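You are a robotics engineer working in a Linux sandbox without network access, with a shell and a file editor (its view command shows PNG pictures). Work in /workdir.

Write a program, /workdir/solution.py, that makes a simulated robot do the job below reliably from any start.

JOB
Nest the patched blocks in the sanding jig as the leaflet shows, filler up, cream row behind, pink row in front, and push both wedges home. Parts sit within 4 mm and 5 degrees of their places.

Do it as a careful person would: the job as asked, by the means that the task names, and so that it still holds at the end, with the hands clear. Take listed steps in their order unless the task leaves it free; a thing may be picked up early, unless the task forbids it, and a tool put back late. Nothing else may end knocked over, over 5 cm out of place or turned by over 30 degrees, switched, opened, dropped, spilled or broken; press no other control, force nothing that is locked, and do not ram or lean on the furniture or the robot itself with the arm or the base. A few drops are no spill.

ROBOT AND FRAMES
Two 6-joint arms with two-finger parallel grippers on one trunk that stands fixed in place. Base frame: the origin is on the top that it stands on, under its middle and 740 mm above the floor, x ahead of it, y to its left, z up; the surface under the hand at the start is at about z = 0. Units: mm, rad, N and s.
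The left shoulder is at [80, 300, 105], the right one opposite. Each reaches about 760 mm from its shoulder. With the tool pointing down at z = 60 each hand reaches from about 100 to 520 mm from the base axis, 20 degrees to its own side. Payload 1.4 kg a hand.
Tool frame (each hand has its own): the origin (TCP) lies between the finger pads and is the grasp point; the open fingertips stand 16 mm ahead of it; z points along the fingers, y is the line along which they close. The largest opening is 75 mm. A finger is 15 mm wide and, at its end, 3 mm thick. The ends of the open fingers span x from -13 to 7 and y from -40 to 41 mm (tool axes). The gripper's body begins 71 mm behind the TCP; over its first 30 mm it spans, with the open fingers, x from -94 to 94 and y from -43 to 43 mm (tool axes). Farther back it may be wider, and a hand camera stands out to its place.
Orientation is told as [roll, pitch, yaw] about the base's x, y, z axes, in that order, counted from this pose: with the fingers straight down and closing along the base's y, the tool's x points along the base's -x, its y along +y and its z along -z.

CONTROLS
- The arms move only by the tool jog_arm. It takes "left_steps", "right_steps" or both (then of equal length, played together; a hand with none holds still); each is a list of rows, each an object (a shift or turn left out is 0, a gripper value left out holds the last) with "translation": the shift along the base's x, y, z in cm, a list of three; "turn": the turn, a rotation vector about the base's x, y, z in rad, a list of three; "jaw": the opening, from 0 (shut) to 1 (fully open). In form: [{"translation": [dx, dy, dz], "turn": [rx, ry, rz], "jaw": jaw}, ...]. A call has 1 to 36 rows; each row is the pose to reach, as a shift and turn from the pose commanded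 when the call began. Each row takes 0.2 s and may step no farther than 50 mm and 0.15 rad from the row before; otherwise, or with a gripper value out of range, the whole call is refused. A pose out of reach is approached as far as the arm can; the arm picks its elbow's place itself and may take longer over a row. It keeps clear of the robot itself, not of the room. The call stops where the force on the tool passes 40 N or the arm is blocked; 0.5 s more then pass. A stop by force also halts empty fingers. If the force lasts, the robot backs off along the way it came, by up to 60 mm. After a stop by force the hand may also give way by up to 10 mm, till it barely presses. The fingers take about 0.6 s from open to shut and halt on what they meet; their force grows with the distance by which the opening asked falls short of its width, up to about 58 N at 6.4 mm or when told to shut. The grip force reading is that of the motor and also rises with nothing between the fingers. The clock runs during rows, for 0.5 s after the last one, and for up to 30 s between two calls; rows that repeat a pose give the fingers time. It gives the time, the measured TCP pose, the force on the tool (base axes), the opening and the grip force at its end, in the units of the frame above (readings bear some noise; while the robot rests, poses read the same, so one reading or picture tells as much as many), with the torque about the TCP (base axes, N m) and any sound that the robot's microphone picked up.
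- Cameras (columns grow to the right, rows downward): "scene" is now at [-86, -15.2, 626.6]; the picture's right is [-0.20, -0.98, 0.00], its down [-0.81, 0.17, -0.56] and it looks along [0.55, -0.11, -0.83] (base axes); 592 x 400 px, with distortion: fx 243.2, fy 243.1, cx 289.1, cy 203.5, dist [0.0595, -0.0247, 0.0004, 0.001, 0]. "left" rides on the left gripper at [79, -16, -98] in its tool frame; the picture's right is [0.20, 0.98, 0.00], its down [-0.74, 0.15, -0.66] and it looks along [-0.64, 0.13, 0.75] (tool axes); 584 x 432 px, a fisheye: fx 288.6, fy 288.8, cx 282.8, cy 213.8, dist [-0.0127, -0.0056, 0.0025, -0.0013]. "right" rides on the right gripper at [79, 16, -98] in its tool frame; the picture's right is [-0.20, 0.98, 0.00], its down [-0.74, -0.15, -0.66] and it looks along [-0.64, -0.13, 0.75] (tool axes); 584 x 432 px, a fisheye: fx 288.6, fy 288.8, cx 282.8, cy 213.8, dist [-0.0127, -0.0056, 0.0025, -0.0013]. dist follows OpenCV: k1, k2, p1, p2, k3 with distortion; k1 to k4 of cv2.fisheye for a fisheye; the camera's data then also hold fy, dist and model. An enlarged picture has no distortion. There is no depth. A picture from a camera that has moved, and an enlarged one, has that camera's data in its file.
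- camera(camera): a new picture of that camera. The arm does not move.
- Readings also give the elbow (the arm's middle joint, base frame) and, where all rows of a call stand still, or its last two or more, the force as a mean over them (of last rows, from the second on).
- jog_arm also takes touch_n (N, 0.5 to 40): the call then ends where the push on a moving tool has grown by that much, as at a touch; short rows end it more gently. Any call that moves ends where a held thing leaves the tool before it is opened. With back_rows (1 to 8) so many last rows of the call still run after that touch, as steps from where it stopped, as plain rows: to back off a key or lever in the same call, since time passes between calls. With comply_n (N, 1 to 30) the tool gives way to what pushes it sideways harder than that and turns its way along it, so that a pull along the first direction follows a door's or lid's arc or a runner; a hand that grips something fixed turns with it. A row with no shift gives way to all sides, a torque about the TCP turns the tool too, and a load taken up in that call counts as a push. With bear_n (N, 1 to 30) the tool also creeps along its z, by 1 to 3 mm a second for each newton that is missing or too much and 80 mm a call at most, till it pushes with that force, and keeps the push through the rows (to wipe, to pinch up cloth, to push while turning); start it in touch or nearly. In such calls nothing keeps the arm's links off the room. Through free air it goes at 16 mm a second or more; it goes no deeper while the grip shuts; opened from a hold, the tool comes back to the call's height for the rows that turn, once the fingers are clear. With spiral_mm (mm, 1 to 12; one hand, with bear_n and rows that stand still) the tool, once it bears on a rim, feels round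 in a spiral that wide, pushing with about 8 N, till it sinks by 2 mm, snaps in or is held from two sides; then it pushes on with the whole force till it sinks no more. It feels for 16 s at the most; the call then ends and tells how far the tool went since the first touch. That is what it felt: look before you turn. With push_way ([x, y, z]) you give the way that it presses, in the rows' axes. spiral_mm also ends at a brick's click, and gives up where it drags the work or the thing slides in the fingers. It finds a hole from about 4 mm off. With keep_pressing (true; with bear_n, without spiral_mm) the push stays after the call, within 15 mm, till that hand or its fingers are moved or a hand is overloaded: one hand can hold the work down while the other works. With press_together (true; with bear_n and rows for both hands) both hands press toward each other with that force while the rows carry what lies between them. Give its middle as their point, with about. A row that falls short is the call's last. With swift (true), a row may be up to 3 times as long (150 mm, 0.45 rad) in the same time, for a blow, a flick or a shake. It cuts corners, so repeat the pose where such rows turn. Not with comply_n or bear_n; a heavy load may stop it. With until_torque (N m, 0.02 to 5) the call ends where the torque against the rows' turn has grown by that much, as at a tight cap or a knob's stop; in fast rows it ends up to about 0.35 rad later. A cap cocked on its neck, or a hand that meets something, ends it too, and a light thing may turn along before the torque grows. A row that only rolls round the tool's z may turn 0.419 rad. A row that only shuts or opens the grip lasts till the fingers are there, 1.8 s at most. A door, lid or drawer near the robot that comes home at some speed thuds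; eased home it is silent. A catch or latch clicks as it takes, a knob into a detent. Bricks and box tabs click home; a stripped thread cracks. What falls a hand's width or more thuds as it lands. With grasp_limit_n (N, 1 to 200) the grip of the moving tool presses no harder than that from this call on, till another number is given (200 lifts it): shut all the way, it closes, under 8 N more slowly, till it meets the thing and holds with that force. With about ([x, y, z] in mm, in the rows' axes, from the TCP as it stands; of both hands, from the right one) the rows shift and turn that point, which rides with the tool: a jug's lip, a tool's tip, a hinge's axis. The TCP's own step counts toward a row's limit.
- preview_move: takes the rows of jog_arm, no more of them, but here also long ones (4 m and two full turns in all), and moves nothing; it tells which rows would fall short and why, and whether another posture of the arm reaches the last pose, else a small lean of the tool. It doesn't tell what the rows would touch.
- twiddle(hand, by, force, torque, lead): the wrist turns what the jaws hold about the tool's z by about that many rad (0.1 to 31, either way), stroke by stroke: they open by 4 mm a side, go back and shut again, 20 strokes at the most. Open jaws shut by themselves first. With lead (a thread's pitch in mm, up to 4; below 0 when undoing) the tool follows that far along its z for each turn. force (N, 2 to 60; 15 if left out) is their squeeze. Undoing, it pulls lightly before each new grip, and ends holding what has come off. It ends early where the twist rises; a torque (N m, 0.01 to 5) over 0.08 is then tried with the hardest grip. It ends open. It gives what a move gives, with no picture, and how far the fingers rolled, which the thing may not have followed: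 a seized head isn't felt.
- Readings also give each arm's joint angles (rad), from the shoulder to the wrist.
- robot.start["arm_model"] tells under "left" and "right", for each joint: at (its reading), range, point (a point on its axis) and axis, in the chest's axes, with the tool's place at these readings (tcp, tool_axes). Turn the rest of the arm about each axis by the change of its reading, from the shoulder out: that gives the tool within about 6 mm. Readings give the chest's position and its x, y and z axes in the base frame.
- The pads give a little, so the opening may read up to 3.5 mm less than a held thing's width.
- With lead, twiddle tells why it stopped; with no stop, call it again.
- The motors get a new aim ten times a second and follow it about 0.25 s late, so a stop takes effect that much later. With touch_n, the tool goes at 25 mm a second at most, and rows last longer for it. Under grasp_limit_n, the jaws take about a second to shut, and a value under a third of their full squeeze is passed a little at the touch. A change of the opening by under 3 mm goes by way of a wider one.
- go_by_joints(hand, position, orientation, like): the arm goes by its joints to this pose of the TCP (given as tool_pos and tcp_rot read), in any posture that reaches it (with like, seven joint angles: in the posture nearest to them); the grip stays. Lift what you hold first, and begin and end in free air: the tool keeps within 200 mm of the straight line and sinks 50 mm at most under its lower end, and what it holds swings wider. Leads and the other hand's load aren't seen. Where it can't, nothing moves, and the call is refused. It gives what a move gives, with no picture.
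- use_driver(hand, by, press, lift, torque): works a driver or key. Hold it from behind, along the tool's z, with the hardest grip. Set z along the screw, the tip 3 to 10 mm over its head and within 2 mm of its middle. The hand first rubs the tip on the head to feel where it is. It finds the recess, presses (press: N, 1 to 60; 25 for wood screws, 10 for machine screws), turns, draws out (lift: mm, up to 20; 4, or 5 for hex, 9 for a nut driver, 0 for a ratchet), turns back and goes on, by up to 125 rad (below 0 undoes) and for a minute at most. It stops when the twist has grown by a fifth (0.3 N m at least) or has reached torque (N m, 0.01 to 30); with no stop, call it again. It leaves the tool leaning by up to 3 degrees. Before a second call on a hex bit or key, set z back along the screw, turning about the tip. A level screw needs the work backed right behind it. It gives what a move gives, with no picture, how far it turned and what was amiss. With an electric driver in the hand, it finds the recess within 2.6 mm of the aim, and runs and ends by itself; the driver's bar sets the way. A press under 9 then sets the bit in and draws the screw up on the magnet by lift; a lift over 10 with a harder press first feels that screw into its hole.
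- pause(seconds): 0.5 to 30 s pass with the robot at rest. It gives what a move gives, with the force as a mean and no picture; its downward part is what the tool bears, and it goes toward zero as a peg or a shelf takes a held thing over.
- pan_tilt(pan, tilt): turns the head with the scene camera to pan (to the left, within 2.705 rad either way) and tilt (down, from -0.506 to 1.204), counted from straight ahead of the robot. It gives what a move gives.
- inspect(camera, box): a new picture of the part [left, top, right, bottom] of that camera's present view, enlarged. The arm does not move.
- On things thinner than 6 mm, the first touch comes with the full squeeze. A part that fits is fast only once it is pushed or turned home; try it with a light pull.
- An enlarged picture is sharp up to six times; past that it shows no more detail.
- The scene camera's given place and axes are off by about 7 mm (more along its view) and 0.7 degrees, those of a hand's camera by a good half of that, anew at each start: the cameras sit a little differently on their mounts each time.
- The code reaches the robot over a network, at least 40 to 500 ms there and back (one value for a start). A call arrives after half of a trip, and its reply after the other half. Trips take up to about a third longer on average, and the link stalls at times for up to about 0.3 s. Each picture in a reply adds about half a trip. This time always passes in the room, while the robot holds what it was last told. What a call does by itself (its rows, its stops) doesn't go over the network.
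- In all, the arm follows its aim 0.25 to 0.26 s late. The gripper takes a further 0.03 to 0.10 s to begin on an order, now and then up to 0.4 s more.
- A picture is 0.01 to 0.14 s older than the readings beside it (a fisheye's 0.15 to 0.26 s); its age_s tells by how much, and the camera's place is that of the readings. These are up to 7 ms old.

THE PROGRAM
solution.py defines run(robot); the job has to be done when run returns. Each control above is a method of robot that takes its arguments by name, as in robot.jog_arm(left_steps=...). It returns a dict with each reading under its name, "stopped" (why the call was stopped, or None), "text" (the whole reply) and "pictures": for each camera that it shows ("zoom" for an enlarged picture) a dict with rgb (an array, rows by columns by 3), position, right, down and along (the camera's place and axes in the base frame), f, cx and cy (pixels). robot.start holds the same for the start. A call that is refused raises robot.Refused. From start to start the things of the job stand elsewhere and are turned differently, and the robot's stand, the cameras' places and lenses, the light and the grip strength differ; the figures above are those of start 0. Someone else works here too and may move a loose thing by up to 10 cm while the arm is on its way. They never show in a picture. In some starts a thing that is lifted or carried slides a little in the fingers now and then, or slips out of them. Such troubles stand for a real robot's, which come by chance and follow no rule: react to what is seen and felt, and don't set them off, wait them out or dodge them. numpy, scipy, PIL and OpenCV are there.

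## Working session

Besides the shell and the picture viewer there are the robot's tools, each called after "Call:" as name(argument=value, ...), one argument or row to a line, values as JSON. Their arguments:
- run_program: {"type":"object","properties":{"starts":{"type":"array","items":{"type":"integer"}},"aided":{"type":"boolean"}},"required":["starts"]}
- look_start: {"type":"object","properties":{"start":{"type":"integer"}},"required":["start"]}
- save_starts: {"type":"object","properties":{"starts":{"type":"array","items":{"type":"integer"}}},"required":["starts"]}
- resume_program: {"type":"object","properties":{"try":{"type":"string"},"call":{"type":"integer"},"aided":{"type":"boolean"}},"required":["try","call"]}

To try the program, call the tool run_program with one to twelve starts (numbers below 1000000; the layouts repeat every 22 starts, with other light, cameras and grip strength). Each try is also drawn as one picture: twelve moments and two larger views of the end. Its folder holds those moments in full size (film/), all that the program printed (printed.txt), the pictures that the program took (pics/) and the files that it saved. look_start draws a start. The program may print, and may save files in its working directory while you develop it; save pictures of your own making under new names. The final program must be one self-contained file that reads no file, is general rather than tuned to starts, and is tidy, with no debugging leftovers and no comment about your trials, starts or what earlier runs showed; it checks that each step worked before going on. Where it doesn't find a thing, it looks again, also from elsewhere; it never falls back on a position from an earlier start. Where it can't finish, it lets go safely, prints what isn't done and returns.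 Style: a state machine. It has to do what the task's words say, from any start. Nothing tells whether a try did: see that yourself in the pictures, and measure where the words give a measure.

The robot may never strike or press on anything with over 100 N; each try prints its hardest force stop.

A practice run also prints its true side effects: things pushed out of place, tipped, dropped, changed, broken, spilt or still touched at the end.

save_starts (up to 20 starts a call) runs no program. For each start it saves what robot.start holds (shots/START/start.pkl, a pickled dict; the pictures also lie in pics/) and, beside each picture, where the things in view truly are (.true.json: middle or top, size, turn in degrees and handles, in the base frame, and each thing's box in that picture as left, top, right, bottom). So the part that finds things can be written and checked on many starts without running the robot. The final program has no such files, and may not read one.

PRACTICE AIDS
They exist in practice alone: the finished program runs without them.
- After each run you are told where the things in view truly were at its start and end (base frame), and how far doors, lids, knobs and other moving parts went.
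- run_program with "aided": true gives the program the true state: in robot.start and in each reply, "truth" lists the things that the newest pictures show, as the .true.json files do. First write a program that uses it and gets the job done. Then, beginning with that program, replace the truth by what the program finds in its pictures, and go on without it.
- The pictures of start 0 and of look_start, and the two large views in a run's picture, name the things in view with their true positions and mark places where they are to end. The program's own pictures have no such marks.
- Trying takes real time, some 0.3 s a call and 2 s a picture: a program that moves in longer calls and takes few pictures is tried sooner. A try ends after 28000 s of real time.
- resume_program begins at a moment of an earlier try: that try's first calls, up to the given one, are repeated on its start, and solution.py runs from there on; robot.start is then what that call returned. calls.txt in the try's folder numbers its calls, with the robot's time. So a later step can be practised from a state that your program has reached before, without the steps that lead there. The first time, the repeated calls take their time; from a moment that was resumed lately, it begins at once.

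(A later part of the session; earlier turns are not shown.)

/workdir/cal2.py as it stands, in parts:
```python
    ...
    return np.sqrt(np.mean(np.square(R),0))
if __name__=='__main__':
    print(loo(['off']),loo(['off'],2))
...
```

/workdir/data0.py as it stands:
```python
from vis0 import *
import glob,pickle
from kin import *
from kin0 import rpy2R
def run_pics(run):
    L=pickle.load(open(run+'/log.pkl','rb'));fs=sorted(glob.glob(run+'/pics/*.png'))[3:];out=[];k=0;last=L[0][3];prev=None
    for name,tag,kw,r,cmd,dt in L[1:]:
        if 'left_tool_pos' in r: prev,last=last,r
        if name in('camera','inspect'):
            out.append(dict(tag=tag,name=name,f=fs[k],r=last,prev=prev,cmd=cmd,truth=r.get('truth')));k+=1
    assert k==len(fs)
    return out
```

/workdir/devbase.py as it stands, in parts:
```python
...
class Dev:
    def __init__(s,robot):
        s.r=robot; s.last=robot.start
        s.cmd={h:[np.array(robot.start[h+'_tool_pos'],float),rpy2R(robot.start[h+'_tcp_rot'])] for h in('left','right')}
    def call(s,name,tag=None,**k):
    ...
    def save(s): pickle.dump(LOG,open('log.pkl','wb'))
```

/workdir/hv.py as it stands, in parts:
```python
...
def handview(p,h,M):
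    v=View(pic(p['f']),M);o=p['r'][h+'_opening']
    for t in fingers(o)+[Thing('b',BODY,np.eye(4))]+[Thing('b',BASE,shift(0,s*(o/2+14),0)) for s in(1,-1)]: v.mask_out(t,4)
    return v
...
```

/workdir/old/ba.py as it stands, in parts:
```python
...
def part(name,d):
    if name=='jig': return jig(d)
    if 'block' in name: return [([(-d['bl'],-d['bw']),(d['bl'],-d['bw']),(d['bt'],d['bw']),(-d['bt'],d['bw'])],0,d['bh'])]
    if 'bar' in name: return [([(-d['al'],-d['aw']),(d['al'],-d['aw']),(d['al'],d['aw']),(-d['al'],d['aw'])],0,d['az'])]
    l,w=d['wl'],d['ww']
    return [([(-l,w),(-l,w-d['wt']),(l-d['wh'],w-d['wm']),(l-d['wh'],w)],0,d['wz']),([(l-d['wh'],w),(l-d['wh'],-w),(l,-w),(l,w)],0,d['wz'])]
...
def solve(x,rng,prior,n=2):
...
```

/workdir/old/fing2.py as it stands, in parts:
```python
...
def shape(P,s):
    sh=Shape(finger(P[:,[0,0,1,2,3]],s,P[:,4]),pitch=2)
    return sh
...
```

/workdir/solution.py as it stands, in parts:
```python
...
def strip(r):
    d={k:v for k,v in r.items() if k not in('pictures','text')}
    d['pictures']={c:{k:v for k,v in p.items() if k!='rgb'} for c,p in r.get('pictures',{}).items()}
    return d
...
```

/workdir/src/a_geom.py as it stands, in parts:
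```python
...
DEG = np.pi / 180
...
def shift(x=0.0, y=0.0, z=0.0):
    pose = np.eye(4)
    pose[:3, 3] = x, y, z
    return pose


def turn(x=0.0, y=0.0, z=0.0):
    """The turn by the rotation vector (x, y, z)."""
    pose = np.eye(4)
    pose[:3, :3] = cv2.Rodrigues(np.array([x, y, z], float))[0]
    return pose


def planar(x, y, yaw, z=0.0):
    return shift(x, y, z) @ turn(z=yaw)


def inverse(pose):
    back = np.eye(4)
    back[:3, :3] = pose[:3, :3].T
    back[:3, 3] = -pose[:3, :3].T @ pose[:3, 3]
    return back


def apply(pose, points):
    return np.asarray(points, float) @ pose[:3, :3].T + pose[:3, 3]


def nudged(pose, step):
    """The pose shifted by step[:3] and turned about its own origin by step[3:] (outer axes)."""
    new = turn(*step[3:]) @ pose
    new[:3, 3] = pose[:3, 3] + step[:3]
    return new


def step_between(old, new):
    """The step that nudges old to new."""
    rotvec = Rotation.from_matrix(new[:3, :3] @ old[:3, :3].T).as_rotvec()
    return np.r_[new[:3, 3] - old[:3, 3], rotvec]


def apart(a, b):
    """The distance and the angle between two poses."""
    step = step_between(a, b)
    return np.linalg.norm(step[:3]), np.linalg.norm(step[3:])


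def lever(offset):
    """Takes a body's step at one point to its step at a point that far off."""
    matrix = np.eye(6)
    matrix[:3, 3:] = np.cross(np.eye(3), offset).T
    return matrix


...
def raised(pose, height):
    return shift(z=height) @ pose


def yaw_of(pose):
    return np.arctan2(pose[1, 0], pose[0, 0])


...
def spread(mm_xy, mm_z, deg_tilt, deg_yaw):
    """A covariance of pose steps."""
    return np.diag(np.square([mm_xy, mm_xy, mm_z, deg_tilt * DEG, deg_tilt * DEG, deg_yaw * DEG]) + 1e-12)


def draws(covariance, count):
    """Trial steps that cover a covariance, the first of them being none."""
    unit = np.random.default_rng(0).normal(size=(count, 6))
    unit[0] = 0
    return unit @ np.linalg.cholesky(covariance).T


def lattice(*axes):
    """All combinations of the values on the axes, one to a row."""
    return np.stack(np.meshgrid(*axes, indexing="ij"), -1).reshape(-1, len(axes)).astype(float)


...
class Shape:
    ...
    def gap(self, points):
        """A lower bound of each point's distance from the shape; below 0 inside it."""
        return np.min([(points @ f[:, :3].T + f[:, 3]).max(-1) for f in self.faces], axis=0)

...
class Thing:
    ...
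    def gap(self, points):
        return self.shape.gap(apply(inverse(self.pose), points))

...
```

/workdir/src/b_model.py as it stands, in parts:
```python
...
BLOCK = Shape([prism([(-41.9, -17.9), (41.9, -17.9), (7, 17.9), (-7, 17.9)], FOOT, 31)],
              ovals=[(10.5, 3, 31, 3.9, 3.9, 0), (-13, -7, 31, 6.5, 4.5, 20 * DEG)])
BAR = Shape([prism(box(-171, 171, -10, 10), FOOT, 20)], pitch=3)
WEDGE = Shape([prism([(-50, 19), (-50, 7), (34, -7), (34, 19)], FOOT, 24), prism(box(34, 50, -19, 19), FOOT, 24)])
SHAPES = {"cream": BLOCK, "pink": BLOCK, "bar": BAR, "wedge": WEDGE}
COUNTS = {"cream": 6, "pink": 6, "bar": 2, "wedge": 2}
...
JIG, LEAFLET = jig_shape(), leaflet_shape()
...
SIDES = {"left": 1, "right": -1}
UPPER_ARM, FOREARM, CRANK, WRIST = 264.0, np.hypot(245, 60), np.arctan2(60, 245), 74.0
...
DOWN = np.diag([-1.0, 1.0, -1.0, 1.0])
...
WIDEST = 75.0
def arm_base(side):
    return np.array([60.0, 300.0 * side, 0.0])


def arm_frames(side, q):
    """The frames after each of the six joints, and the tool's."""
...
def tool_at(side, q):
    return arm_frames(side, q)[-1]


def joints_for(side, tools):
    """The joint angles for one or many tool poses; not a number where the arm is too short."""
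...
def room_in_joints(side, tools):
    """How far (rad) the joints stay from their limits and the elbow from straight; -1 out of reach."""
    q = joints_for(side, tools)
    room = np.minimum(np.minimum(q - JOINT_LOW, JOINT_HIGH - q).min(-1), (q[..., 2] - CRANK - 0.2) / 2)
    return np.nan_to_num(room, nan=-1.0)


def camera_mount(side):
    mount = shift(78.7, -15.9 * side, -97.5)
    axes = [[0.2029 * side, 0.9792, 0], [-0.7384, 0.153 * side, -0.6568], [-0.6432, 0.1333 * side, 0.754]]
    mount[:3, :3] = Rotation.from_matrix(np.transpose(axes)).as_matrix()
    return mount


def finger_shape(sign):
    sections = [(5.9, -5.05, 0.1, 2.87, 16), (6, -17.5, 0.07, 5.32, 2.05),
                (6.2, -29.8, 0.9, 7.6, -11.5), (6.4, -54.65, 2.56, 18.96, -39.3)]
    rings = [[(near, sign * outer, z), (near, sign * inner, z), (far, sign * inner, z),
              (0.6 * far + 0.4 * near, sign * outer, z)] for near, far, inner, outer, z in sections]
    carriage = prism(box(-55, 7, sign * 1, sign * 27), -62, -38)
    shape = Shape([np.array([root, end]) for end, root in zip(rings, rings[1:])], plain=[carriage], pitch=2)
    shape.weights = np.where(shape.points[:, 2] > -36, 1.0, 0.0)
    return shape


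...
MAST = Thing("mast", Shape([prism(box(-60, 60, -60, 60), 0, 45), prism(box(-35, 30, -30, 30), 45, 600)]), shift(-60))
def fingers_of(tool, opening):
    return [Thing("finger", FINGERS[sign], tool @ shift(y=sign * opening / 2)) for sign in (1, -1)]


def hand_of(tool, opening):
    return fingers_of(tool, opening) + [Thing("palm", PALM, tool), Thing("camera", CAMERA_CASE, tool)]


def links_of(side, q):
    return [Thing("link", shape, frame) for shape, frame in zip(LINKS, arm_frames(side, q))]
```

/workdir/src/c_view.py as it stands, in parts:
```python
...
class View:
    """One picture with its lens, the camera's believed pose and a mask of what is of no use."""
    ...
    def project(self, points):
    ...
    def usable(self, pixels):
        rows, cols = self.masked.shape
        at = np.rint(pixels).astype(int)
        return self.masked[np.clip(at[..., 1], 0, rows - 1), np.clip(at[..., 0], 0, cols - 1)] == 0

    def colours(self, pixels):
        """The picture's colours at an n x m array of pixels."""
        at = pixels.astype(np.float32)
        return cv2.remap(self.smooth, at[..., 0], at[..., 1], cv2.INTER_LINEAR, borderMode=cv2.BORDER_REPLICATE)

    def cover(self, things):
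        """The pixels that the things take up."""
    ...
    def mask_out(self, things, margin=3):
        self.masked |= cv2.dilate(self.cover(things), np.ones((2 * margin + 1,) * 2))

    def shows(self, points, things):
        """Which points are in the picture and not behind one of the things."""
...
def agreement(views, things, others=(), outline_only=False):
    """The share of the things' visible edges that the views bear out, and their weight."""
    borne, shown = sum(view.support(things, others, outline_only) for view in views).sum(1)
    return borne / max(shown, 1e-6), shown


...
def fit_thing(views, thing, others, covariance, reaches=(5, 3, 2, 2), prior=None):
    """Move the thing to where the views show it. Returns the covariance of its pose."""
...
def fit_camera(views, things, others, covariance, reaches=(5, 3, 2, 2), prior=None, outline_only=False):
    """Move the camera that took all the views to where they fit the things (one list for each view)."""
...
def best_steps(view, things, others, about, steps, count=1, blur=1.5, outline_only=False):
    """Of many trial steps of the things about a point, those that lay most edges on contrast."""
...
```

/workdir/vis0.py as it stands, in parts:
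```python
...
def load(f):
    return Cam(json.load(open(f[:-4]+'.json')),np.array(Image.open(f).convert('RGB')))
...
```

```bash
cd /workdir; cat > src/d_find.py <<'EOF'
from c_view import *


# ---------------------------------------------------------------- finding things

# Tones are log(red / green), log(green / blue) and log(green), each less that of the table.
TONES = {BLOCK: ((-0.17, -0.12, 0.28), (0.2, 0.13, 1.5)), BAR: ((0.17, 0.07, -0.8), (0.45, 0.35, 0.1)),
         WEDGE: ((0.55, -0.5, -3.0), (4.0, 1.0, 0.2)), JIG: ((0.08, 0.16, -0.2), (0.32, 0.5, 0.7))}
TONE_SLACK = np.array([0.08, 0.08, 0.25])
LYING = spread(3, 0.001, 0.001, 4)


def tones_of(rgb):
    red, green, blue = np.moveaxis(np.log(rgb + 4.0), -1, 0)
    return np.stack([red - green, green - blue, green], -1)


def likeness(tones, shape):
    low, high = TONES[shape]
    return np.clip(1 - np.maximum(low - tones, tones - high) / TONE_SLACK, 0, 1).prod(-1)


class Area:
    """A level rectangle, given by a frame and its bounds in that frame."""

    def __init__(self, frame, x, y):
        self.frame, self.x, self.y = frame, x, y

    def grid(self, pitch, z):
        x, y = np.meshgrid(np.arange(*self.x, pitch), np.arange(*self.y, pitch))
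        return apply(self.frame, np.stack([x, y, np.full(x.shape, z)], -1))


def note_table_tone(view, area, things):
    """Gives the view the tone of the bare table in it."""
    pixels = view.project(area.grid(8, 0)).reshape(-1, 2)
    pixels = np.rint(pixels[view.usable(pixels)]).astype(int)
    bare = pixels[view.cover(things)[pixels[:, 1], pixels[:, 0]] == 0]
    samples = view.smooth[bare[:, 1], bare[:, 0]] if len(bare) > 20 else view.smooth.reshape(-1, 3)
    view.table = np.median(tones_of(samples), axis=0)


def top_face(shape, pitch):
    """Samples of the shape's top: along its outline, their directions, and inside it."""
    on_top = (shape.points[:, 2] > shape.height - 0.1) & (shape.weights == 1)
    some = slice(None, None, 1 + on_top.sum() // 70)
    tangents = shape.tangents[on_top][some]
    inside = lattice(np.arange(shape.low[0], shape.high[0], pitch), np.arange(shape.low[1], shape.high[1], pitch),
                     [shape.height])
    inside = inside[shape.gap(inside - [0, 0, 3]) < -2.5]
    for x, y, _, radius, _, _ in shape.ovals:
        inside = inside[np.hypot(inside[:, 0] - x, inside[:, 1] - y) > radius + 1.5]
    inside = inside[np.random.default_rng(0).permutation(len(inside))[:30]]
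    return shape.points[on_top][some], np.arctan2(tangents[:, 1], tangents[:, 0]), inside


def plan_of(views, shape, ground):
    """The views laid on a plane: how much each spot is an edge in 18 directions, and of the shape's tone."""
    total = np.zeros(ground.shape[:2] + (4,), np.float32)
    for view in views:
        pixels = view.project(ground)
        valid = cv2.erode(view.usable(pixels).astype(np.uint8), np.ones((3, 3))).astype(np.float32)
        tones = (tones_of(view.colours(pixels)) - view.table).astype(np.float32)
        gx, gy = (cv2.Sobel(tones, -1, *order, scale=1 / 8) * np.float32([2.5, 2.5, 1]) for order in ((1, 0), (0, 1)))
        norm = (gx * gx + gy * gy).sum(2) + 0.04 ** 2
        layers = (gy * gy - gx * gx).sum(2) / norm, -2 * (gx * gy).sum(2) / norm, likeness(tones, shape), valid
        total += np.dstack(layers) * valid[..., None]
    unseen = total[..., 3] == 0
    cosine, sine, tone = np.moveaxis(total[..., :3] / np.maximum(total[..., 3:], 1), -1, 0)
    edges = [np.clip((cosine * np.cos(a) + sine * np.sin(a) - 0.4) / 0.5, 0, 1) for a in np.arange(18) * 20 * DEG]
    return ([np.where(unseen, 0.3, cv2.GaussianBlur(edge, (0, 0), 0.7)).astype(np.float32) for edge in edges],
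            np.where(unseen, 0.3, tone).astype(np.float32))


def candidates(views, shape, area, floor, count, pitch=2.0):
    """The likeliest poses of the shape, lying on the given floor within the area."""
    ground = area.grid(pitch, floor + shape.height)
    edges, tone = plan_of(views, shape, ground)
    outline, directions, inside = top_face(shape, 3)
    rows, cols = tone.shape
    pad = int(shape.radius / pitch) + 2
    edges, tone = [np.pad(edge, pad) for edge in edges], np.pad(tone, pad)

    def mean_over(maps, points, yaw):
        total = np.zeros((rows, cols), np.float32)
        for layer, (x, y) in zip(maps, np.rint(apply(turn(z=yaw), points)[:, :2] / pitch).astype(int) + pad):
            total += layer[y:y + rows, x:x + cols]
        return total / len(points)

    best, best_yaw = np.zeros((2, rows, cols), np.float32)
    for yaw in np.arange(0, np.pi if shape is BAR else 2 * np.pi, 1.8 * pitch / shape.radius):
        bins = np.rint((directions + yaw) / (10 * DEG)).astype(int) % 18
        score = mean_over([edges[k] for k in bins], outline, yaw) * mean_over([tone] * len(inside), inside, yaw)
        best_yaw[score > best] = yaw
        np.maximum(best, score, out=best)
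    poses = []
    while len(poses) < count and best.max() > 0.12:
        row, col = np.unravel_index(best.argmax(), best.shape)
        poses.append(planar(*ground[row, col, :2], best_yaw[row, col] + yaw_of(area.frame), floor))
        cv2.circle(best, (int(col), int(row)), int((70 if shape is BAR else 14) / pitch), 0, -1,) if shape is not BAR \
            else cv2.ellipse(best, (int(col), int(row)), (int(120 / pitch), int(8 / pitch)),
                             float(best_yaw[row, col] / DEG), 0, 360, 0, -1)
    return poses


def top_tones(views, thing, others):
    """The tones at those spots on the thing's top that the views show."""
    points = apply(thing.pose, top_face(thing.shape, 3)[2])
    tones = [tones_of(view.colours(view.project(points)[None])[0])[view.shows(points, others)] - view.table
             for view in views]
    return np.concatenate(tones)


def in_sight(views, thing):
    """The views that have a fair part of the thing in them."""
    points = apply(thing.pose, thing.shape.rim[::5])
    return [view for view in views if view.usable(view.project(points)).mean() > 0.15]
EOF
cat > dv.py <<'EOF'
"""dev helpers"""
import sys,os,json,glob,pickle,time
os.environ['OMP_NUM_THREADS']=os.environ['OPENBLAS_NUM_THREADS']='1'
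sys.path.insert(0,'/workdir/src')
from PIL import Image
from d_find import *
np.set_printoptions(precision=2,suppress=True,linewidth=200)
U=np.array([1,1,1,57.3,57.3,57.3])
def pic(f):
    d=json.load(open(f[:-4]+'.json'));d['rgb']=np.array(Image.open(f).convert('RGB'));return d
def draw(v,T,others=(),k=1,gamma=0.8):
    im=(255*(v.rgb/255.)**gamma).astype('u1');im[v.masked>0]=im[v.masked>0]//4*3+np.array([0,0,50],'u1')
    im=cv2.resize(im,None,fx=k,fy=k,interpolation=cv2.INTER_CUBIC)
    if T:
        for u in v.project(v.edges(T,others)[0]):
            x,y=np.rint((u+.5)*k-.5).astype(int);im[y,x]=(0,255,0)
    return im
def mont(ims,cols,out='v/a.png',scale=1):
    h=max(i.shape[0] for i in ims);w=max(i.shape[1] for i in ims);R=np.zeros((h*((len(ims)-1)//cols+1),w*cols,3),'u1')
    for k,i in enumerate(ims):R[k//cols*h:k//cols*h+i.shape[0],k%cols*w:k%cols*w+i.shape[1]]=i
    if scale!=1:R=cv2.resize(R,None,fx=scale,fy=scale,interpolation=cv2.INTER_AREA)
    Image.fromarray(R).save(out)
def read_tool(r,h):
    T=shift(*r[h+'_tool_pos']);T[:3,:3]=Rotation.from_euler('xyz',r[h+'_tcp_rot']).as_matrix();return T@DOWN
def robot_things(r):
    T=[MAST]
    for h,s in SIDES.items():
        t=read_tool(r,h);T+=hand_of(t,r[h+'_opening'])+links_of(s,joints_for(s,t))
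    return T
def xyw(p): return np.array([p[0,3],p[1,3],yaw_of(p)/DEG])
EOF
cat > t_jig.py <<'EOF'
from dv import *
ims=[]
for s in range(20):
    r=pickle.load(open(f'shots/{s}/start.pkl','rb'));v=View(r['pictures']['scene']);v.mask_out(robot_things(r),1)
    t=time.time();A=Area(np.eye(4),(50,750),(-600,600));note_table_tone(v,Area(np.eye(4),(0,550),(-450,450)),[])
    C=candidates([v],JIG,A,0,3,pitch=4.);out=[]
    for c in C:
        J=Thing('jig',JIG,c);fit_thing([v],J,[],spread(5,.001,.001,2),(3,2,2));out.append((agreement([v],[J])[0],J))
    J=max(out,key=lambda o:o[0])[1];print(s,xyw(J.pose),[round(o[0],2) for o in out],round(time.time()-t,1))
    if s in(0,7,11,14,15,19):ims.append(draw(v,[J]))
mont(ims,3)
EOF
python3 t_jig.py
```

```text
Traceback (most recent call last):
  File "/workdir/t_jig.py", line 9, in <module>
    J=max(out,key=lambda o:o[0])[1];print(s,xyw(J.pose),[round(o[0],2) for o in out],round(time.time()-t,1))
      ~~~^^^^^^^^^^^^^^^^^^^^^^^
ValueError: max() iterable argument is empty
```

View /workdir/v/a.png

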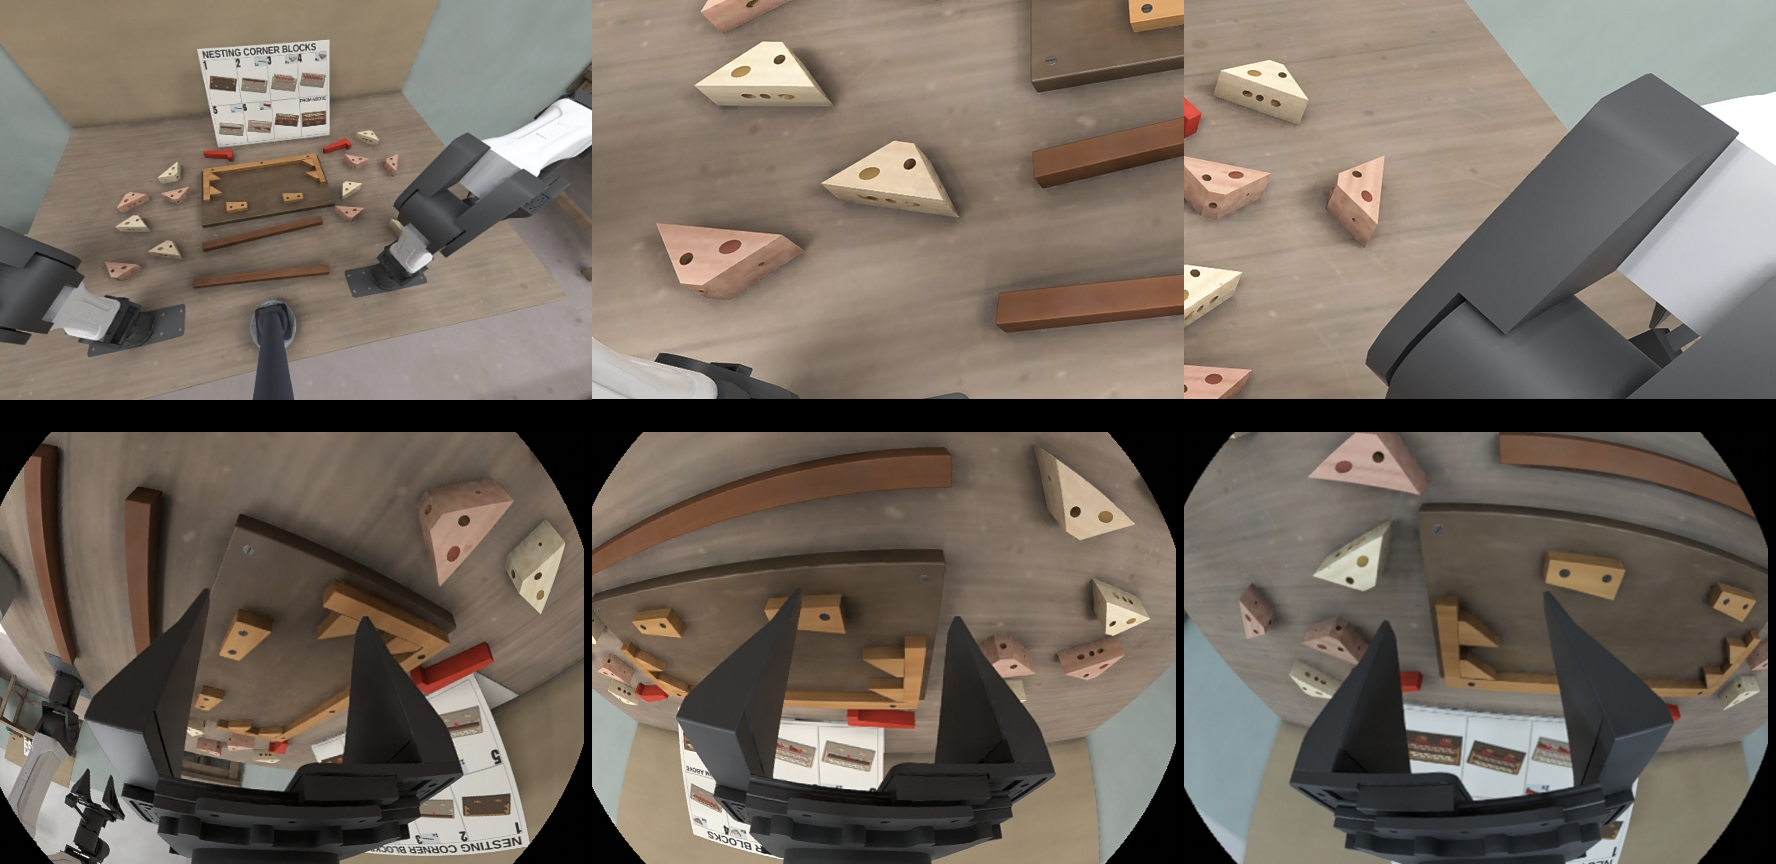

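```bash
cd /workdir; cat > t0.py <<'EOF'
from dv import *
r=pickle.load(open(f'shots/0/start.pkl','rb'));v=View(r['pictures']['scene']);v.mask_out(robot_things(r),1)
A=Area(np.eye(4),(50,750),(-600,600));note_table_tone(v,Area(np.eye(4),(0,550),(-450,450)),[])
print(v.table,v.masked.mean(),v.model)
g=A.grid(4.,32);e,t=plan_of([v],JIG,g)
o=v.colours(v.project(g)).astype('u1')
mont([o]+[np.dstack([(255*x).astype('u1')]*3) for x in(t,e[0],e[9],e[4])]+[draw(v,[])[:300]],6)
EOF
python3 t0.py
```

```text
[0.12 0.12 4.82] 0.685464527027027 radial
```

```bash
cd /workdir; sed -i 's/    T=\[MAST\]/    T=[]/' dv.py; python3 t_jig.py
```

```text
0 [476.38 -39.38  -0.58] [np.float64(0.91), np.float64(0.87), np.float64(0.54)] 1.4
1 [475.91 -49.93  -0.22] [np.float64(0.95), np.float64(0.94), np.float64(0.68)] 1.4
2 [463.6  162.92  -0.35] [np.float64(0.83), np.float64(0.63), np.float64(0.58)] 1.4
3 [469.57  65.74  -0.92] [np.float64(0.9), np.float64(0.88), np.float64(0.49)] 1.2
4 [ 467.03 -235.94   -0.11] [np.float64(0.92), np.float64(0.76), np.float64(0.58)] 1.2
5 [ 489.04 -143.16   -0.06] [np.float64(0.93), np.float64(0.52), np.float64(0.7)] 1.2
6 [468.13 -45.74  -0.27] [np.float64(0.9), np.float64(0.78), np.float64(0.62)] 1.2
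7 [ 422.65 -279.97   -0.66] [np.float64(0.89), np.float64(0.67), np.float64(0.64)] 1.1
8 [469.65 162.79  -0.02] [np.float64(0.9), np.float64(0.75), np.float64(0.75)] 1.1
9 [491.35  64.49   0.41] [np.float64(0.9), np.float64(0.68), np.float64(0.66)] 1.2
10 [464.1  -86.55  -0.46] [np.float64(0.66), np.float64(0.71), np.float64(0.55)] 1.1
11 [473.   267.87   0.25] [np.float64(0.92), np.float64(0.77), np.float64(0.8)] 1.1
12 [485.91  65.11   1.03] [np.float64(0.91), np.float64(0.52), np.float64(0.9)] 1.1
13 [ 493.28 -138.84    0.86] [np.float64(0.92), np.float64(0.93), np.float64(0.56)] 1.2
14 [464.12 258.21   0.83] [np.float64(0.88), np.float64(0.84), np.float64(0.55)] 1.2
15 [514.09  64.24 -45.04] [np.float64(0.79), np.float64(0.64), np.float64(0.59)] 1.2
16 [525.72  55.   -45.47] [np.float64(0.89), np.float64(0.89), np.float64(0.62)] 1.2
17 [498.31  80.54   1.53] [np.float64(0.88), np.float64(0.66), np.float64(0.67)] 1.2
18 [483.6  -32.08  -0.04] [np.float64(0.93), np.float64(0.84), np.float64(0.71)] 1.2
19 [509.43 -33.14  45.02] [np.float64(0.89), np.float64(0.89), np.float64(0.61)] 1.2
```

```bash
cd /workdir; cat > t0.py <<'EOF'
from dv import *
J=[(476,-39,0),(476,-50,0),(464,163,0),(470,66,0),(467,-236,0),(489,-143,0),(468,-46,0),(423,-280,0),(470,163,0),(491,64,0),(464,-87,0),(473,268,0),(486,65,0),(493,-139,0),(464,258,0),(514,64,-45),(526,55,-45),(498,81,0),(484,-32,0),(509,-33,45)]
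P={}
for s,j in enumerate(J):
    B=inverse(planar(j[0],j[1],j[2]*DEG));d={}
    for c in('scene','left','right'):
        for t in json.load(open(f'shots/{s}/pics/000_{c}.true.json'))['things']: d[tuple(t['centre'])]=t
    for t in d.values():
        P.setdefault(t['name'].split()[-1],[]).append(xyw(B@planar(*t['centre'][:2],t['yaw']*DEG)))
for k,v in P.items(): print(k,len(v),np.min(v,0),np.max(v,0))
print(np.array(P['leaflet']).T)
EOF
python3 t0.py
```

```text
block 237 [-361. -446. -167.] [ 84. 452. 179.]
bar 40 [-388.91 -269.   -105.  ] [-190.  183.  103.]
wedge 40 [   7. -332. -174.] [148. 307. 156.]
leaflet 3 [212.84 -91.22 -96.  ] [237.   -10.61 -86.  ]
[[237.   232.64 212.84]
 [-70.   -10.61 -91.22]
 [-92.   -86.   -96.  ]]
```

```bash
cd /workdir; mkdir -p old/w; cp -r old/src0 old/w/src; cp hv.py fing.py cal2.py kin.py kin0.py data0.py vis0.py hv2.pkl ba0.pkl old/ba.py old/w/; ln -s ../../shots old/w/shots; ln -s ../../runs old/w/runs; rm hv.py fing.py cal2.py hv.pkl hv2.pkl ba0.pkl; cd old/w; cat > c3.py <<'EOF'
from cal2 import *
np.set_printoptions(precision=2,suppress=True,linewidth=220)
for model,sc in((['off','grav','base','tool'],[1,1,3,3]),):
  for st in sets:
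    Wt=U*[1,1,1,5,5,5]/.5;A=np.array([np.hstack([r[m]*s for m,s in zip(model,sc)])*Wt[:,None] for r in st[0]]);b=st[1]*Wt
    a=A.reshape(-1,A.shape[2]);x=np.linalg.solve(a.T@a+np.eye(a.shape[1]),a.T@b.ravel());print(x[:6]*30,x[6:12]*10,x[12:18]*3*[1,1,1,.2,.2,.2],x[18:]*3*[1,1,1,.5,.5,.5]);print('   ',(st[1]*U).mean(0),(st[1]*U).std(0))
EOF
python3 c3.py
```

```text
[ 2.44  6.86  3.13 10.38 11.38  9.94] [ -0.    -2.87  -4.07  -9.11 -19.3    0.11] [ 4.77 -0.11 -1.24 -0.06 -0.76 -0.03] [ 0.17  0.32 -2.08 -0.01 -0.17 -0.48]
    [-0.13  2.65  0.29  0.94  0.32  0.91] [0.68 1.09 0.81 0.3  0.35 0.14]
[  4.52  -0.71   2.49 -25.89  23.49 -18.26] [  0.    -4.54   4.14  -7.22 -17.86   3.33] [-5.45  4.07 -0.82 -0.04 -0.63  0.02] [ 0.32 -0.66 -1.56  0.09 -0.12 -0.7 ]
    [ 0.64  3.57  2.39 -0.7  -2.64  1.85] [1.01 1.95 1.1  0.4  0.33 0.25]
[ -3.51  17.03   0.91  -9.01 -13.2    6.86] [  0.    -3.12  -4.84  -7.07 -23.96   2.35] [ 1.51  1.07 -0.59  0.03 -1.44  0.03] [ 0.24  0.29 -1.21  0.03 -0.21 -0.38]
    [-0.96 -0.2   0.08 -0.5  -0.33  0.93] [0.67 0.73 0.75 0.34 0.21 0.22]
[-14.6    7.86   6.46  -9.23 -50.42  14.29] [ -0.    -4.68  -0.37  -8.76 -19.63   0.52] [ 1.28 -3.6  -1.83 -0.18 -1.37 -0.15] [ 0.27  0.23 -1.74  0.19 -0.12  0.47]
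    [-3.    0.15  0.04  2.17  0.19 -2.04] [0.99 1.69 1.19 0.58 0.74 0.4 ]
[ -9.25   1.01   2.41  30.71 -46.2  -11.65] [ -0.    -2.77  -3.25 -15.04 -21.05  -5.07] [ 8.3   2.67  1.09  0.31 -0.58  0.17] [ 0.33  1.17  1.72 -0.06 -0.01 -0.15]
    [-1.09  3.04 -1.08 -1.05  2.44 -0.02] [0.89 2.83 1.06 0.79 0.35 0.29]
[ -6.89  15.47  -4.05   4.98 -30.28 -52.56] [ -0.    -4.24   1.09 -10.87 -20.43  -1.23] [ 2.73  0.51 -2.21 -0.17 -1.34 -0.01] [ 0.18 -1.2  -1.11  0.14  0.11 -1.64]
    [ 1.2   1.64 -0.1   0.56 -0.24  4.26] [1.92 1.48 1.31 0.9  0.72 0.16]
```

```bash
cd /workdir; cat > src/e_arm.py <<'EOF'
from d_find import *


# ---------------------------------------------------------------- the arms

class Trouble(Exception):
    """A step did not come out as planned."""


PARKED = np.array([-1.2, -0.3, 1.9, 1.2, np.pi / 2, 0.0])
ROW_MM, ROW_RAD, ROWS = 45.0, 0.13, 36

# What makes the true tool pose differ from the read one, as means and spreads: joint offsets,
# give under the hand's weight, the base against the scene, the tool against the wrist.
ERROR_MEAN = np.r_[np.zeros(6), -0.004, -0.001, -0.009, -0.02, np.zeros(12)]
ERROR_SPREAD = np.r_[0.01, 0.01, 0.008, 0.02, 0.035, 0.03, 0.002, 0.003, 0.004, 0.004,
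                     9, 9, 2, 0.3 * DEG, DEG, DEG, 1, 1, 2, 0.3 * DEG, 0.3 * DEG, DEG]
PLAY = spread(0.9, 0.6, 0.2, 0.2)


def error_slopes(side, reading):
    """How each of those errors nudges the tool."""
    q = joints_for(side, reading)
    frames = arm_frames(side, np.where(np.isnan(q), [0, 1.2, CRANK, 0.5, np.pi / 2, 0], q))
    point, axes = reading[:3, 3], reading[:3, :3]
    hinges = [frame[:3, k] * sign for frame, k, sign in zip(frames, (2, 1, 1, 1, 0, 2), (-side, 1, 1, 1, side, side))]
    joints = np.array([np.r_[np.cross(hinge, point - frame[:3, 3]), hinge] for hinge, frame in zip(hinges, frames)]).T
    load = (lever(axes @ [-25, 0, -95]) @ joints)[2, 1:5] / [300, 300, 100, 100]
    return np.hstack([joints, joints[:, 1:5] * load, lever(point - arm_base(side)), np.kron(np.eye(2), axes)])


class Rig:
    """The robot's calls; every reply brings both arms up to date."""

    def __init__(self, robot):
        self.robot = robot
        self.arms = [Arm(self, name, robot.start) for name in SIDES]

    def call(self, control, **arguments):
        reply = getattr(self.robot, control)(**arguments)
        if "left_tool_pos" in reply:
            for arm in self.arms:
                arm.note(reply)
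        return reply

    def view(self, camera, box=None):
        if box is None:
            return View(self.call("camera", camera=camera)["pictures"][camera])
        return View(self.call("inspect", camera=camera, box=[int(edge) for edge in box])["pictures"]["zoom"])

    def other(self, arm):
        return self.arms[arm is self.arms[0]]

    def bodies(self):
        return [thing for arm in self.arms for thing in arm.body()]


class Arm:
    """One arm. Its poses are true ones, as far as its camera has shown how its readings err."""

    def __init__(self, rig, name, start):
        self.rig, self.name, self.side = rig, name, SIDES[name]
        self.note(start)
        self.aim = self.reading
        self.told_mount = inverse(self.reading) @ View(start["pictures"][name]).told
        self.mount = self.told_mount
        self.errors, self.doubt = ERROR_MEAN.copy(), np.diag(ERROR_SPREAD ** 2)
        self.local_error = np.zeros(6)
        self.held = None

    def note(self, reply):
        self.reading = shift(*reply[self.name + "_tool_pos"])
        self.reading[:3, :3] = Rotation.from_euler("xyz", reply[self.name + "_tcp_rot"]).as_matrix() @ DOWN[:3, :3]
        self.opening = reply[self.name + "_opening"]
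        self.force = np.array(reply.get(self.name + "_mean force", reply[self.name + "_wrist_force"]), float)

    def error_at(self, reading):
        return error_slopes(self.side, reading) @ self.errors + self.local_error

    @property
    def tool(self):
        return nudged(self.reading, self.error_at(self.reading))

    @property
    def aimed_tool(self):
        return nudged(self.aim, self.error_at(self.aim))

    def reading_for(self, tool):
        reading = tool
        for _ in range(2):
            reading = nudged(tool, -self.error_at(reading))
        return reading

    def reaches(self, tool, room=0.02):
        return room_in_joints(self.side, self.reading_for(tool)) > room

    def body(self):
        return hand_of(self.tool, self.opening) + links_of(self.side, joints_for(self.side, self.reading))

    # ------------------------------------------------------------ moving

    def rows_along(self, path, pace):
        """Readings one row apart along the path, setting off and arriving gently."""
        poses = [self.aim] + [self.reading_for(tool) for tool in path]
        steps = [step_between(a, b) for a, b in zip(poses, poses[1:])]
        lengths = [max(np.linalg.norm(s[:3]) / ROW_MM, np.linalg.norm(s[3:]) / ROW_RAD) / pace + 1e-6 for s in steps]
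        marks = np.r_[0, np.cumsum(lengths)]
        count = int(marks[-1] + 1.5) + (2 if marks[-1] > 1 else 0)
        speeds = np.minimum(1, np.minimum(np.arange(count) + 1, np.arange(count, 0, -1) - 0.3) / 2.5)
        rows = []
        for mark in np.cumsum(speeds) / speeds.sum() * marks[-1]:
            k = min(np.searchsorted(marks, mark) - 1, len(steps) - 1)
            rows.append(nudged(poses[k], steps[k] * (mark - marks[k]) / lengths[k]))
        return rows

    def send(self, rows, opening=None, **options):
        """Plays rows of readings. Returns why the arm was stopped, if it was."""
        while rows:
            now, rows = rows[:ROWS], rows[ROWS:]
            steps = [step_between(self.aim, row) for row in now]
            jaw = {} if opening is None else {"jaw": float(np.clip(opening / WIDEST, 0, 1))}
            steps = [{"translation": (step[:3] / 10).tolist(), "turn": step[3:].tolist(), **jaw} for step in steps]
            stopped = self.rig.call("jog_arm", **{self.name + "_steps": steps}, **options)["stopped"]
            trace("send", self.name, len(now), opening, options, stopped, step_between(now[-1], self.reading) * U, self.force, self.opening)  #dev
            self.aim = self.reading if stopped else now[-1]
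            if stopped:
                return stopped
        return None

    def move(self, path, opening=None, pace=1.0, rest=1, **options):
        """Moves through the tool poses of a path. Returns why the arm was stopped, if it was."""
        rows = self.rows_along(path, pace)
        return self.send(rows + rows[-1:] * rest, opening, **options)

    def go(self, path, opening=None, pace=1.0, **options):
        """A move that should meet nothing."""
        stopped = self.move(path, opening, pace, **options)
        if stopped:
            raise Trouble(f"the {self.name} arm was stopped: {stopped}")
        if apart(self.aim, self.reading)[0] > 12:
            self.aim = self.reading
            raise Trouble(f"the {self.name} arm fell short")

    def set_jaw(self, opening, **options):
        return self.send([self.aim] * 3, opening, **options)

    # ------------------------------------------------------------ the hand's camera

    def find_mount(self):
        """Finds how the camera really sits from where it shows the fingers. Ends with them open."""
        views, fingers = [], []
        for opening in (30, WIDEST):
            self.set_jaw(opening)
            views.append(self.rig.view(self.name))
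            fingers.append(fingers_of(np.eye(4), self.opening))
        views[0].pose = self.told_mount
        trials = np.pad(lattice(*[np.arange(-12, 12.1, 1.5)] * 3), ((0, 0), (0, 3)))
        fits = []
        for step in best_steps(views[0], fingers[0], [], np.zeros(3), trials, 3, outline_only=True):
            views[0].pose = nudged(self.told_mount, -step)
            fit_camera(views, fingers, [], spread(4, 4, 0.3, 0.3), prior=self.told_mount, outline_only=True)
            shares = [agreement([view], own, outline_only=True)[0] for view, own in zip(views, fingers)]
            fits.append((np.mean(shares), views[0].pose))
        share, self.mount = max(fits, key=lambda fit: fit[0])
        trace("mount", self.name, share, step_between(self.told_mount, self.mount) * U)  #dev
        return share > 0.5

    def snap(self):
        """A picture from the hand's camera, posed in the tool's frame, without the hand itself."""
        view = self.rig.view(self.name)
        self.reading = view.told @ inverse(self.told_mount)
        view.pose = self.mount
        view.mask_out(hand_of(np.eye(4), self.opening)[:3], 4)
        return view

    def locate(self, view, things, others):
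        """Poses the hand's view among the things, and learns from it. Returns whether they fit."""
        slopes = error_slopes(self.side, self.reading)
        tool = nudged(self.reading, slopes @ self.errors)
        prior = tool @ self.mount
        to_camera = lever(prior[:3, 3] - tool[:3, 3])
        expected = slopes @ self.doubt @ slopes.T + PLAY
        covariance = to_camera @ expected @ to_camera.T
        view.pose = prior
        fits = []
        for step in best_steps(view, things, others, prior[:3, 3], draws(3 * covariance, 4000), 3, blur=2):
            view.pose = nudged(prior, -step)
            left = fit_camera([view], [things], others, 2 * covariance, (8, 5, 3, 2, 2), prior)
            fits.append((*agreement([view], things, others), view.pose, left))
            if fits[-1][0] > 0.7:
                break
        share, shown, view.pose, left = max(fits, key=lambda fit: fit[0])
        found = step_between(tool, view.pose @ inverse(self.mount))
        trace("locate", self.name, share, shown, found * U, np.sqrt(np.diag(expected)) * U, np.sqrt(np.diag(left)) * U)  #dev
        if share < 0.4 or shown < 25:
            view.pose = self.tool @ self.mount
            return False
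        to_tool = np.linalg.inv(to_camera)
        gain = self.doubt @ slopes.T @ np.linalg.inv(expected)
        self.errors += gain @ found
        self.doubt -= gain @ (expected - to_tool @ left @ to_tool.T / 2) @ gain.T
        self.local_error = found - slopes @ gain @ found
        return True
EOF
cat > src/f_scene.py <<'EOF'
from e_arm import *


# ---------------------------------------------------------------- what lies where

class Scene:
    """The jig, the leaflet and the parts, as last seen."""

    def __init__(self, rig):
        self.rig = rig
        self.jig = self.leaflet = None
        self.parts = []
        self.camera_error = np.eye(4)

    def things(self, but=None):
        return [thing for thing in [self.jig, self.leaflet] + self.parts if thing and thing is not but]

    def fixtures(self):
        return [thing for thing in (self.jig, self.leaflet) if thing]

    def bench(self):
        return Area(self.jig.pose, (-520, 230), (-600, 600))

    def missing(self, shape):
        kinds = [kind for kind in COUNTS if SHAPES[kind] is shape]
        return sum(COUNTS[kind] for kind in kinds) - sum(part.shape is shape for part in self.parts)

    # ------------------------------------------------------------ the head's camera

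    def head_view(self, box=None):
        view = self.rig.view("scene", box)
        view.pose = view.told @ self.camera_error
        view.mask_out(self.rig.bodies(), 1)
        return view

    def close_up(self, whole, points):
        """An enlarged picture of the part of the whole view that holds the points."""
        pixels = whole.project(points)
        size = np.array(whole.rgb.shape[1::-1])
        half = size * np.clip((np.ptp(pixels, axis=0) / size).max() * 1.06, 1 / 6, 1) / 2
        middle = np.clip((pixels.min(0) + pixels.max(0)) / 2, half, size - half)
        return self.head_view([*(middle - half), *(middle + half)])

    def tiles(self, whole):
        """Enlarged pictures that cover the bench."""
        pixels = whole.project(self.bench().grid(20, 20)).reshape(-1, 2)
        pixels = pixels[whole.usable(pixels)]
        size = np.array(whole.rgb.shape[1::-1]) / 2.8
        low, high = pixels.min(0), pixels.max(0)
        counts = np.ceil((high - low - 6) / (size - 6)).astype(int)
        corners = lattice(*[np.linspace(a, max(a, b - s), n) for a, b, s, n in zip(low, high, size, counts)])
        views = []
        for corner in corners:
            inside = ((pixels >= corner) & (pixels <= corner + size)).all(1)
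            if inside.sum() > 15:
                views.append(self.head_view([*corner, *np.minimum(corner + size, whole.rgb.shape[1::-1])]))
                pixels = pixels[~inside]
        return views

    def find_jig(self, whole):
        """Finds the jig, and from its known size how the head's camera really sits."""
        note_table_tone(whole, Area(np.eye(4), (0, 550), (-450, 450)), [])
        for pose in candidates([whole], JIG, Area(np.eye(4), (50, 800), (-650, 650)), 0, 3, pitch=4.0):
            jig = Thing("jig", JIG, pose)
            fit_thing([whole], jig, [], spread(5, 0.001, 0.001, 2), (3, 2, 2))
            view = self.close_up(whole, apply(jig.pose, JIG.corners))
            fit_camera([view], [[jig]], [], spread(8, 10, 1, 1), (10, 8, 6, 4, 3, 2, 2), view.told)
            share = agreement([view], [jig])[0]
            trace("jig", xyw(jig.pose), share, step_between(view.told, view.pose) * U)  #dev
            if share > 0.55:
                self.jig, self.camera_error = jig, inverse(view.told) @ view.pose
                whole.pose = whole.told @ self.camera_error
                return True
        return False

    def find_leaflet(self, whole):
        fits = []
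        for y in (-140, -70, 0, 70, 140):
            leaflet = Thing("leaflet", LEAFLET, self.jig.pose @ shift(130, y))
            trials = lattice(np.arange(-60, 61, 5), np.arange(-50, 51, 5), [0], [0], [0], np.arange(-14, 15) * DEG)
            trials[:, :2] = trials[:, :2] @ self.jig.pose[:2, :2].T
            leaflet.pose = nudged(leaflet.pose, best_steps(whole, [leaflet], [], leaflet.pose[:3, 3], trials, blur=1)[0])
            fit_thing([whole], leaflet, [], spread(10, 0.001, 0.001, 3), (5, 4, 3, 2, 2))
            fits.append((agreement([whole], [leaflet])[0], leaflet))
        share, leaflet = max(fits, key=lambda fit: fit[0])
        trace("leaflet", xyw(inverse(self.jig.pose) @ leaflet.pose), [round(f[0], 2) for f in fits])  #dev
        if share > 0.5:
            self.leaflet = leaflet
EOF
cat > src/z_collect.py <<'EOF'
from f_scene import *
def run(robot):
    rig=Rig(robot);scene=Scene(rig)
    for arm in rig.arms:
        arm.find_mount()
        q0=joints_for(arm.side,arm.reading)
        arm.go([tool_at(arm.side,q0+(PARKED-q0)*k/10) for k in range(1,11)])
    whole=scene.head_view()
    if scene.find_jig(whole):
        scene.find_leaflet(whole)
        scene.tiles(whole)
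EOF
cat > devhead.py <<'EOF'
import pickle as _pickle, time as _time, traceback as _tb
import numpy as np
U = np.array([1, 1, 1, 57.3, 57.3, 57.3])
np.set_printoptions(precision=2, suppress=True, linewidth=220)
_TRACE, _LOG = [], []
def xyw(p): return np.array([p[0, 3], p[1, 3], np.degrees(np.arctan2(p[1, 0], p[0, 0]))])
def trace(*a):
    _TRACE.append(f"[{len(_LOG) - 1}] " + " ".join(f"{x:.2f}" if isinstance(x, float) else str(x) for x in a))
    if _ECHO: _ECHO[0](_TRACE[-1])
_ECHO = []
def _strip(r):
    d = {k: v for k, v in r.items() if k != "pictures"}
    d["pictures"] = {c: {k: v for k, v in p.items() if k != "rgb"} for c, p in r.get("pictures", {}).items()}
    return d
class _Logged:
    def __init__(s, robot):
        s._r, s.start, s.Refused = robot, robot.start, robot.Refused
        _LOG.append(("start", {}, _strip(robot.start), _time.time(), _time.process_time()))
    def __getattr__(s, name):
        def call(**k):
            try: r = getattr(s._r, name)(**k)
            except s.Refused as e:
                _LOG.append((name, k, {"refused": str(e), "pictures": {}}, _time.time(), _time.process_time())); raise
            _LOG.append((name, k, _strip(r), _time.time(), _time.process_time()))
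            return r
        return call
def _dev_run(robot, main):
    try: main(_Logged(robot))
    except Exception: trace(_tb.format_exc()); print(_tb.format_exc()[-600:])
    finally:
        _pickle.dump(_LOG, open("log.pkl", "wb")); open("trace.txt", "w").write("\n".join(_TRACE) + "\n")
        print("calls", len(_LOG), "real", round(_time.time() - _LOG[0][3]), "cpu", round(_time.process_time() - _LOG[0][4]))
EOF
cat > build.py <<'EOF'
"""python3 build.py dev|final [last module] -> solution.py"""
import sys,glob,re,os
def build(mode,extra=None):
    files=sorted(f for f in glob.glob('/workdir/src/[a-y]_*.py'))+([f'/workdir/src/{extra}.py'] if extra else [])
    out=[]
    for f in files:
        t=open(f).read();t=re.sub(r'^from [a-z]_\w+ import \*\n+','',t,flags=re.M)
        if mode=='final': t=re.sub(r'^.*#dev\n','',t,flags=re.M)
        out.append(t.strip('\n'))
    text='\n\n\n'.join(out)+'\n'
    if mode=='final': return (open('/workdir/src/head.txt').read() if os.path.exists('/workdir/src/head.txt') else '')+text
    return open('/workdir/devhead.py').read()+text+'\n_main = run\ndef run(robot): _dev_run(robot, _main)\n'
if __name__=='__main__':
    t=build(*sys.argv[1:]);compile(t,'solution.py','exec');open('/workdir/solution.py','w').write(t);print(len(t.splitlines()),'lines')
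EOF
python3 - <<'EOF'
import re
s=open('src/b_model.py').read()
a=s.index('def camera_mount');b=s.index('def finger_shape')
open('src/b_model.py','w').write(s[:a]+s[b:])
s=open('dv.py').read()
s=s.replace("from d_find import *","import builtins,devhead\nfor _n in('trace','U','xyw'):setattr(builtins,_n,getattr(devhead,_n))\ndevhead._ECHO.append(print)\nimport importlib\nglobals().update({k:v for k,v in vars(importlib.import_module(sorted(os.path.basename(f)[:-3] for f in glob.glob('/workdir/src/[a-y]_*.py'))[-1])).items() if k[0]!='_'})")
open('dv.py','w').write(s)
EOF
python3 build.py dev z_collect
cat > t0.py <<'EOF'
from dv import *
for s in range(0,20,3):
    r=pickle.load(open(f'shots/{s}/start.pkl','rb'))
    class R: start=r
    rig=Rig(R);print([step_between(np.eye(4),a.told_mount)*U for a in rig.arms], r['pictures']['left']['f'])
a=rig.arms[0];q=joints_for(1,a.reading);T=tool_at(1,q)
print(abs(np.stack([step_between(T,tool_at(1,q+np.eye(6)[i]*1e-5))/1e-5 for i in range(6)],1)-error_slopes(1,T)[:,:6]).max(), a.error_at(T)*U)
for d in(1,5,30,100,400):
    rows=a.rows_along([raised(a.tool,0)@shift(0,d,0)],1);print(np.diff([a.aim[1,3]]+[r[1,3] for r in rows]))
EOF
python3 t0.py
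```

```text
1043 lines
[array([ 78.46, -16.05, -97.68, -34.49, -28.  ,  74.65]), array([ 78.48,  15.3 , -96.95, -29.68, -36.26,  96.85])] 288.6
[array([ 79.15, -15.65, -97.86, -34.34, -28.07,  74.6 ]), array([ 77.8 ,  16.09, -96.81, -29.53, -36.34,  96.7 ])] 288.6
[array([ 78.39, -16.2 , -98.07, -34.4 , -27.97,  74.71]), array([ 78.62,  15.83, -97.24, -29.53, -36.24,  96.85])] 288.6
[array([ 79.  , -16.59, -97.89, -34.35, -27.98,  74.75]), array([ 78.74,  17.07, -96.72, -29.59, -36.34,  96.93])] 288.6
[array([ 78.39, -15.89, -97.46, -34.33, -28.12,  74.68]), array([ 77.88,  15.87, -96.88, -29.43, -36.37,  96.73])] 288.6
[array([ 78.98, -16.1 , -97.68, -34.35, -27.99,  74.72]), array([ 78.07,  16.97, -96.59, -29.53, -36.34,  96.84])] 288.6
[array([ 78.54, -16.76, -97.9 , -34.43, -27.97,  74.69]), array([ 79.02,  16.23, -97.08, -29.48, -36.19,  96.87])] 288.6
0.0016840022042856617 [ 0.39  0.01 -1.68  0.01  0.2  -0.  ]
[1.]
[5.]
[17.66 12.36]
[12.67 25.33 31.67 21.53  8.87]
[15.76 31.52 39.4  39.4  39.4  39.4  39.4  39.4  39.4  39.4  26.79 11.03]
```

```bash
cd /workdir; python3 - <<'EOF'
s=open('src/e_arm.py').read()
s=s.replace('''        self.told_mount = inverse(self.reading) @ View(start["pictures"][name]).told
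        self.mount = self.told_mount
''','''        self.told_mount = self.mount = None
''')
s=s.replace('''        views[0].pose = self.told_mount
''','''        views[0].pose = self.told_mount = inverse(self.reading) @ views[-1].told
''')
s=s.replace('''trace("mount", self.name, share,''','''trace("mount", self.name, share, self.told_mount[:3, 3],''')
open('src/e_arm.py','w').write(s)
EOF
python3 build.py dev z_collect
```

```text
1042 lines
```

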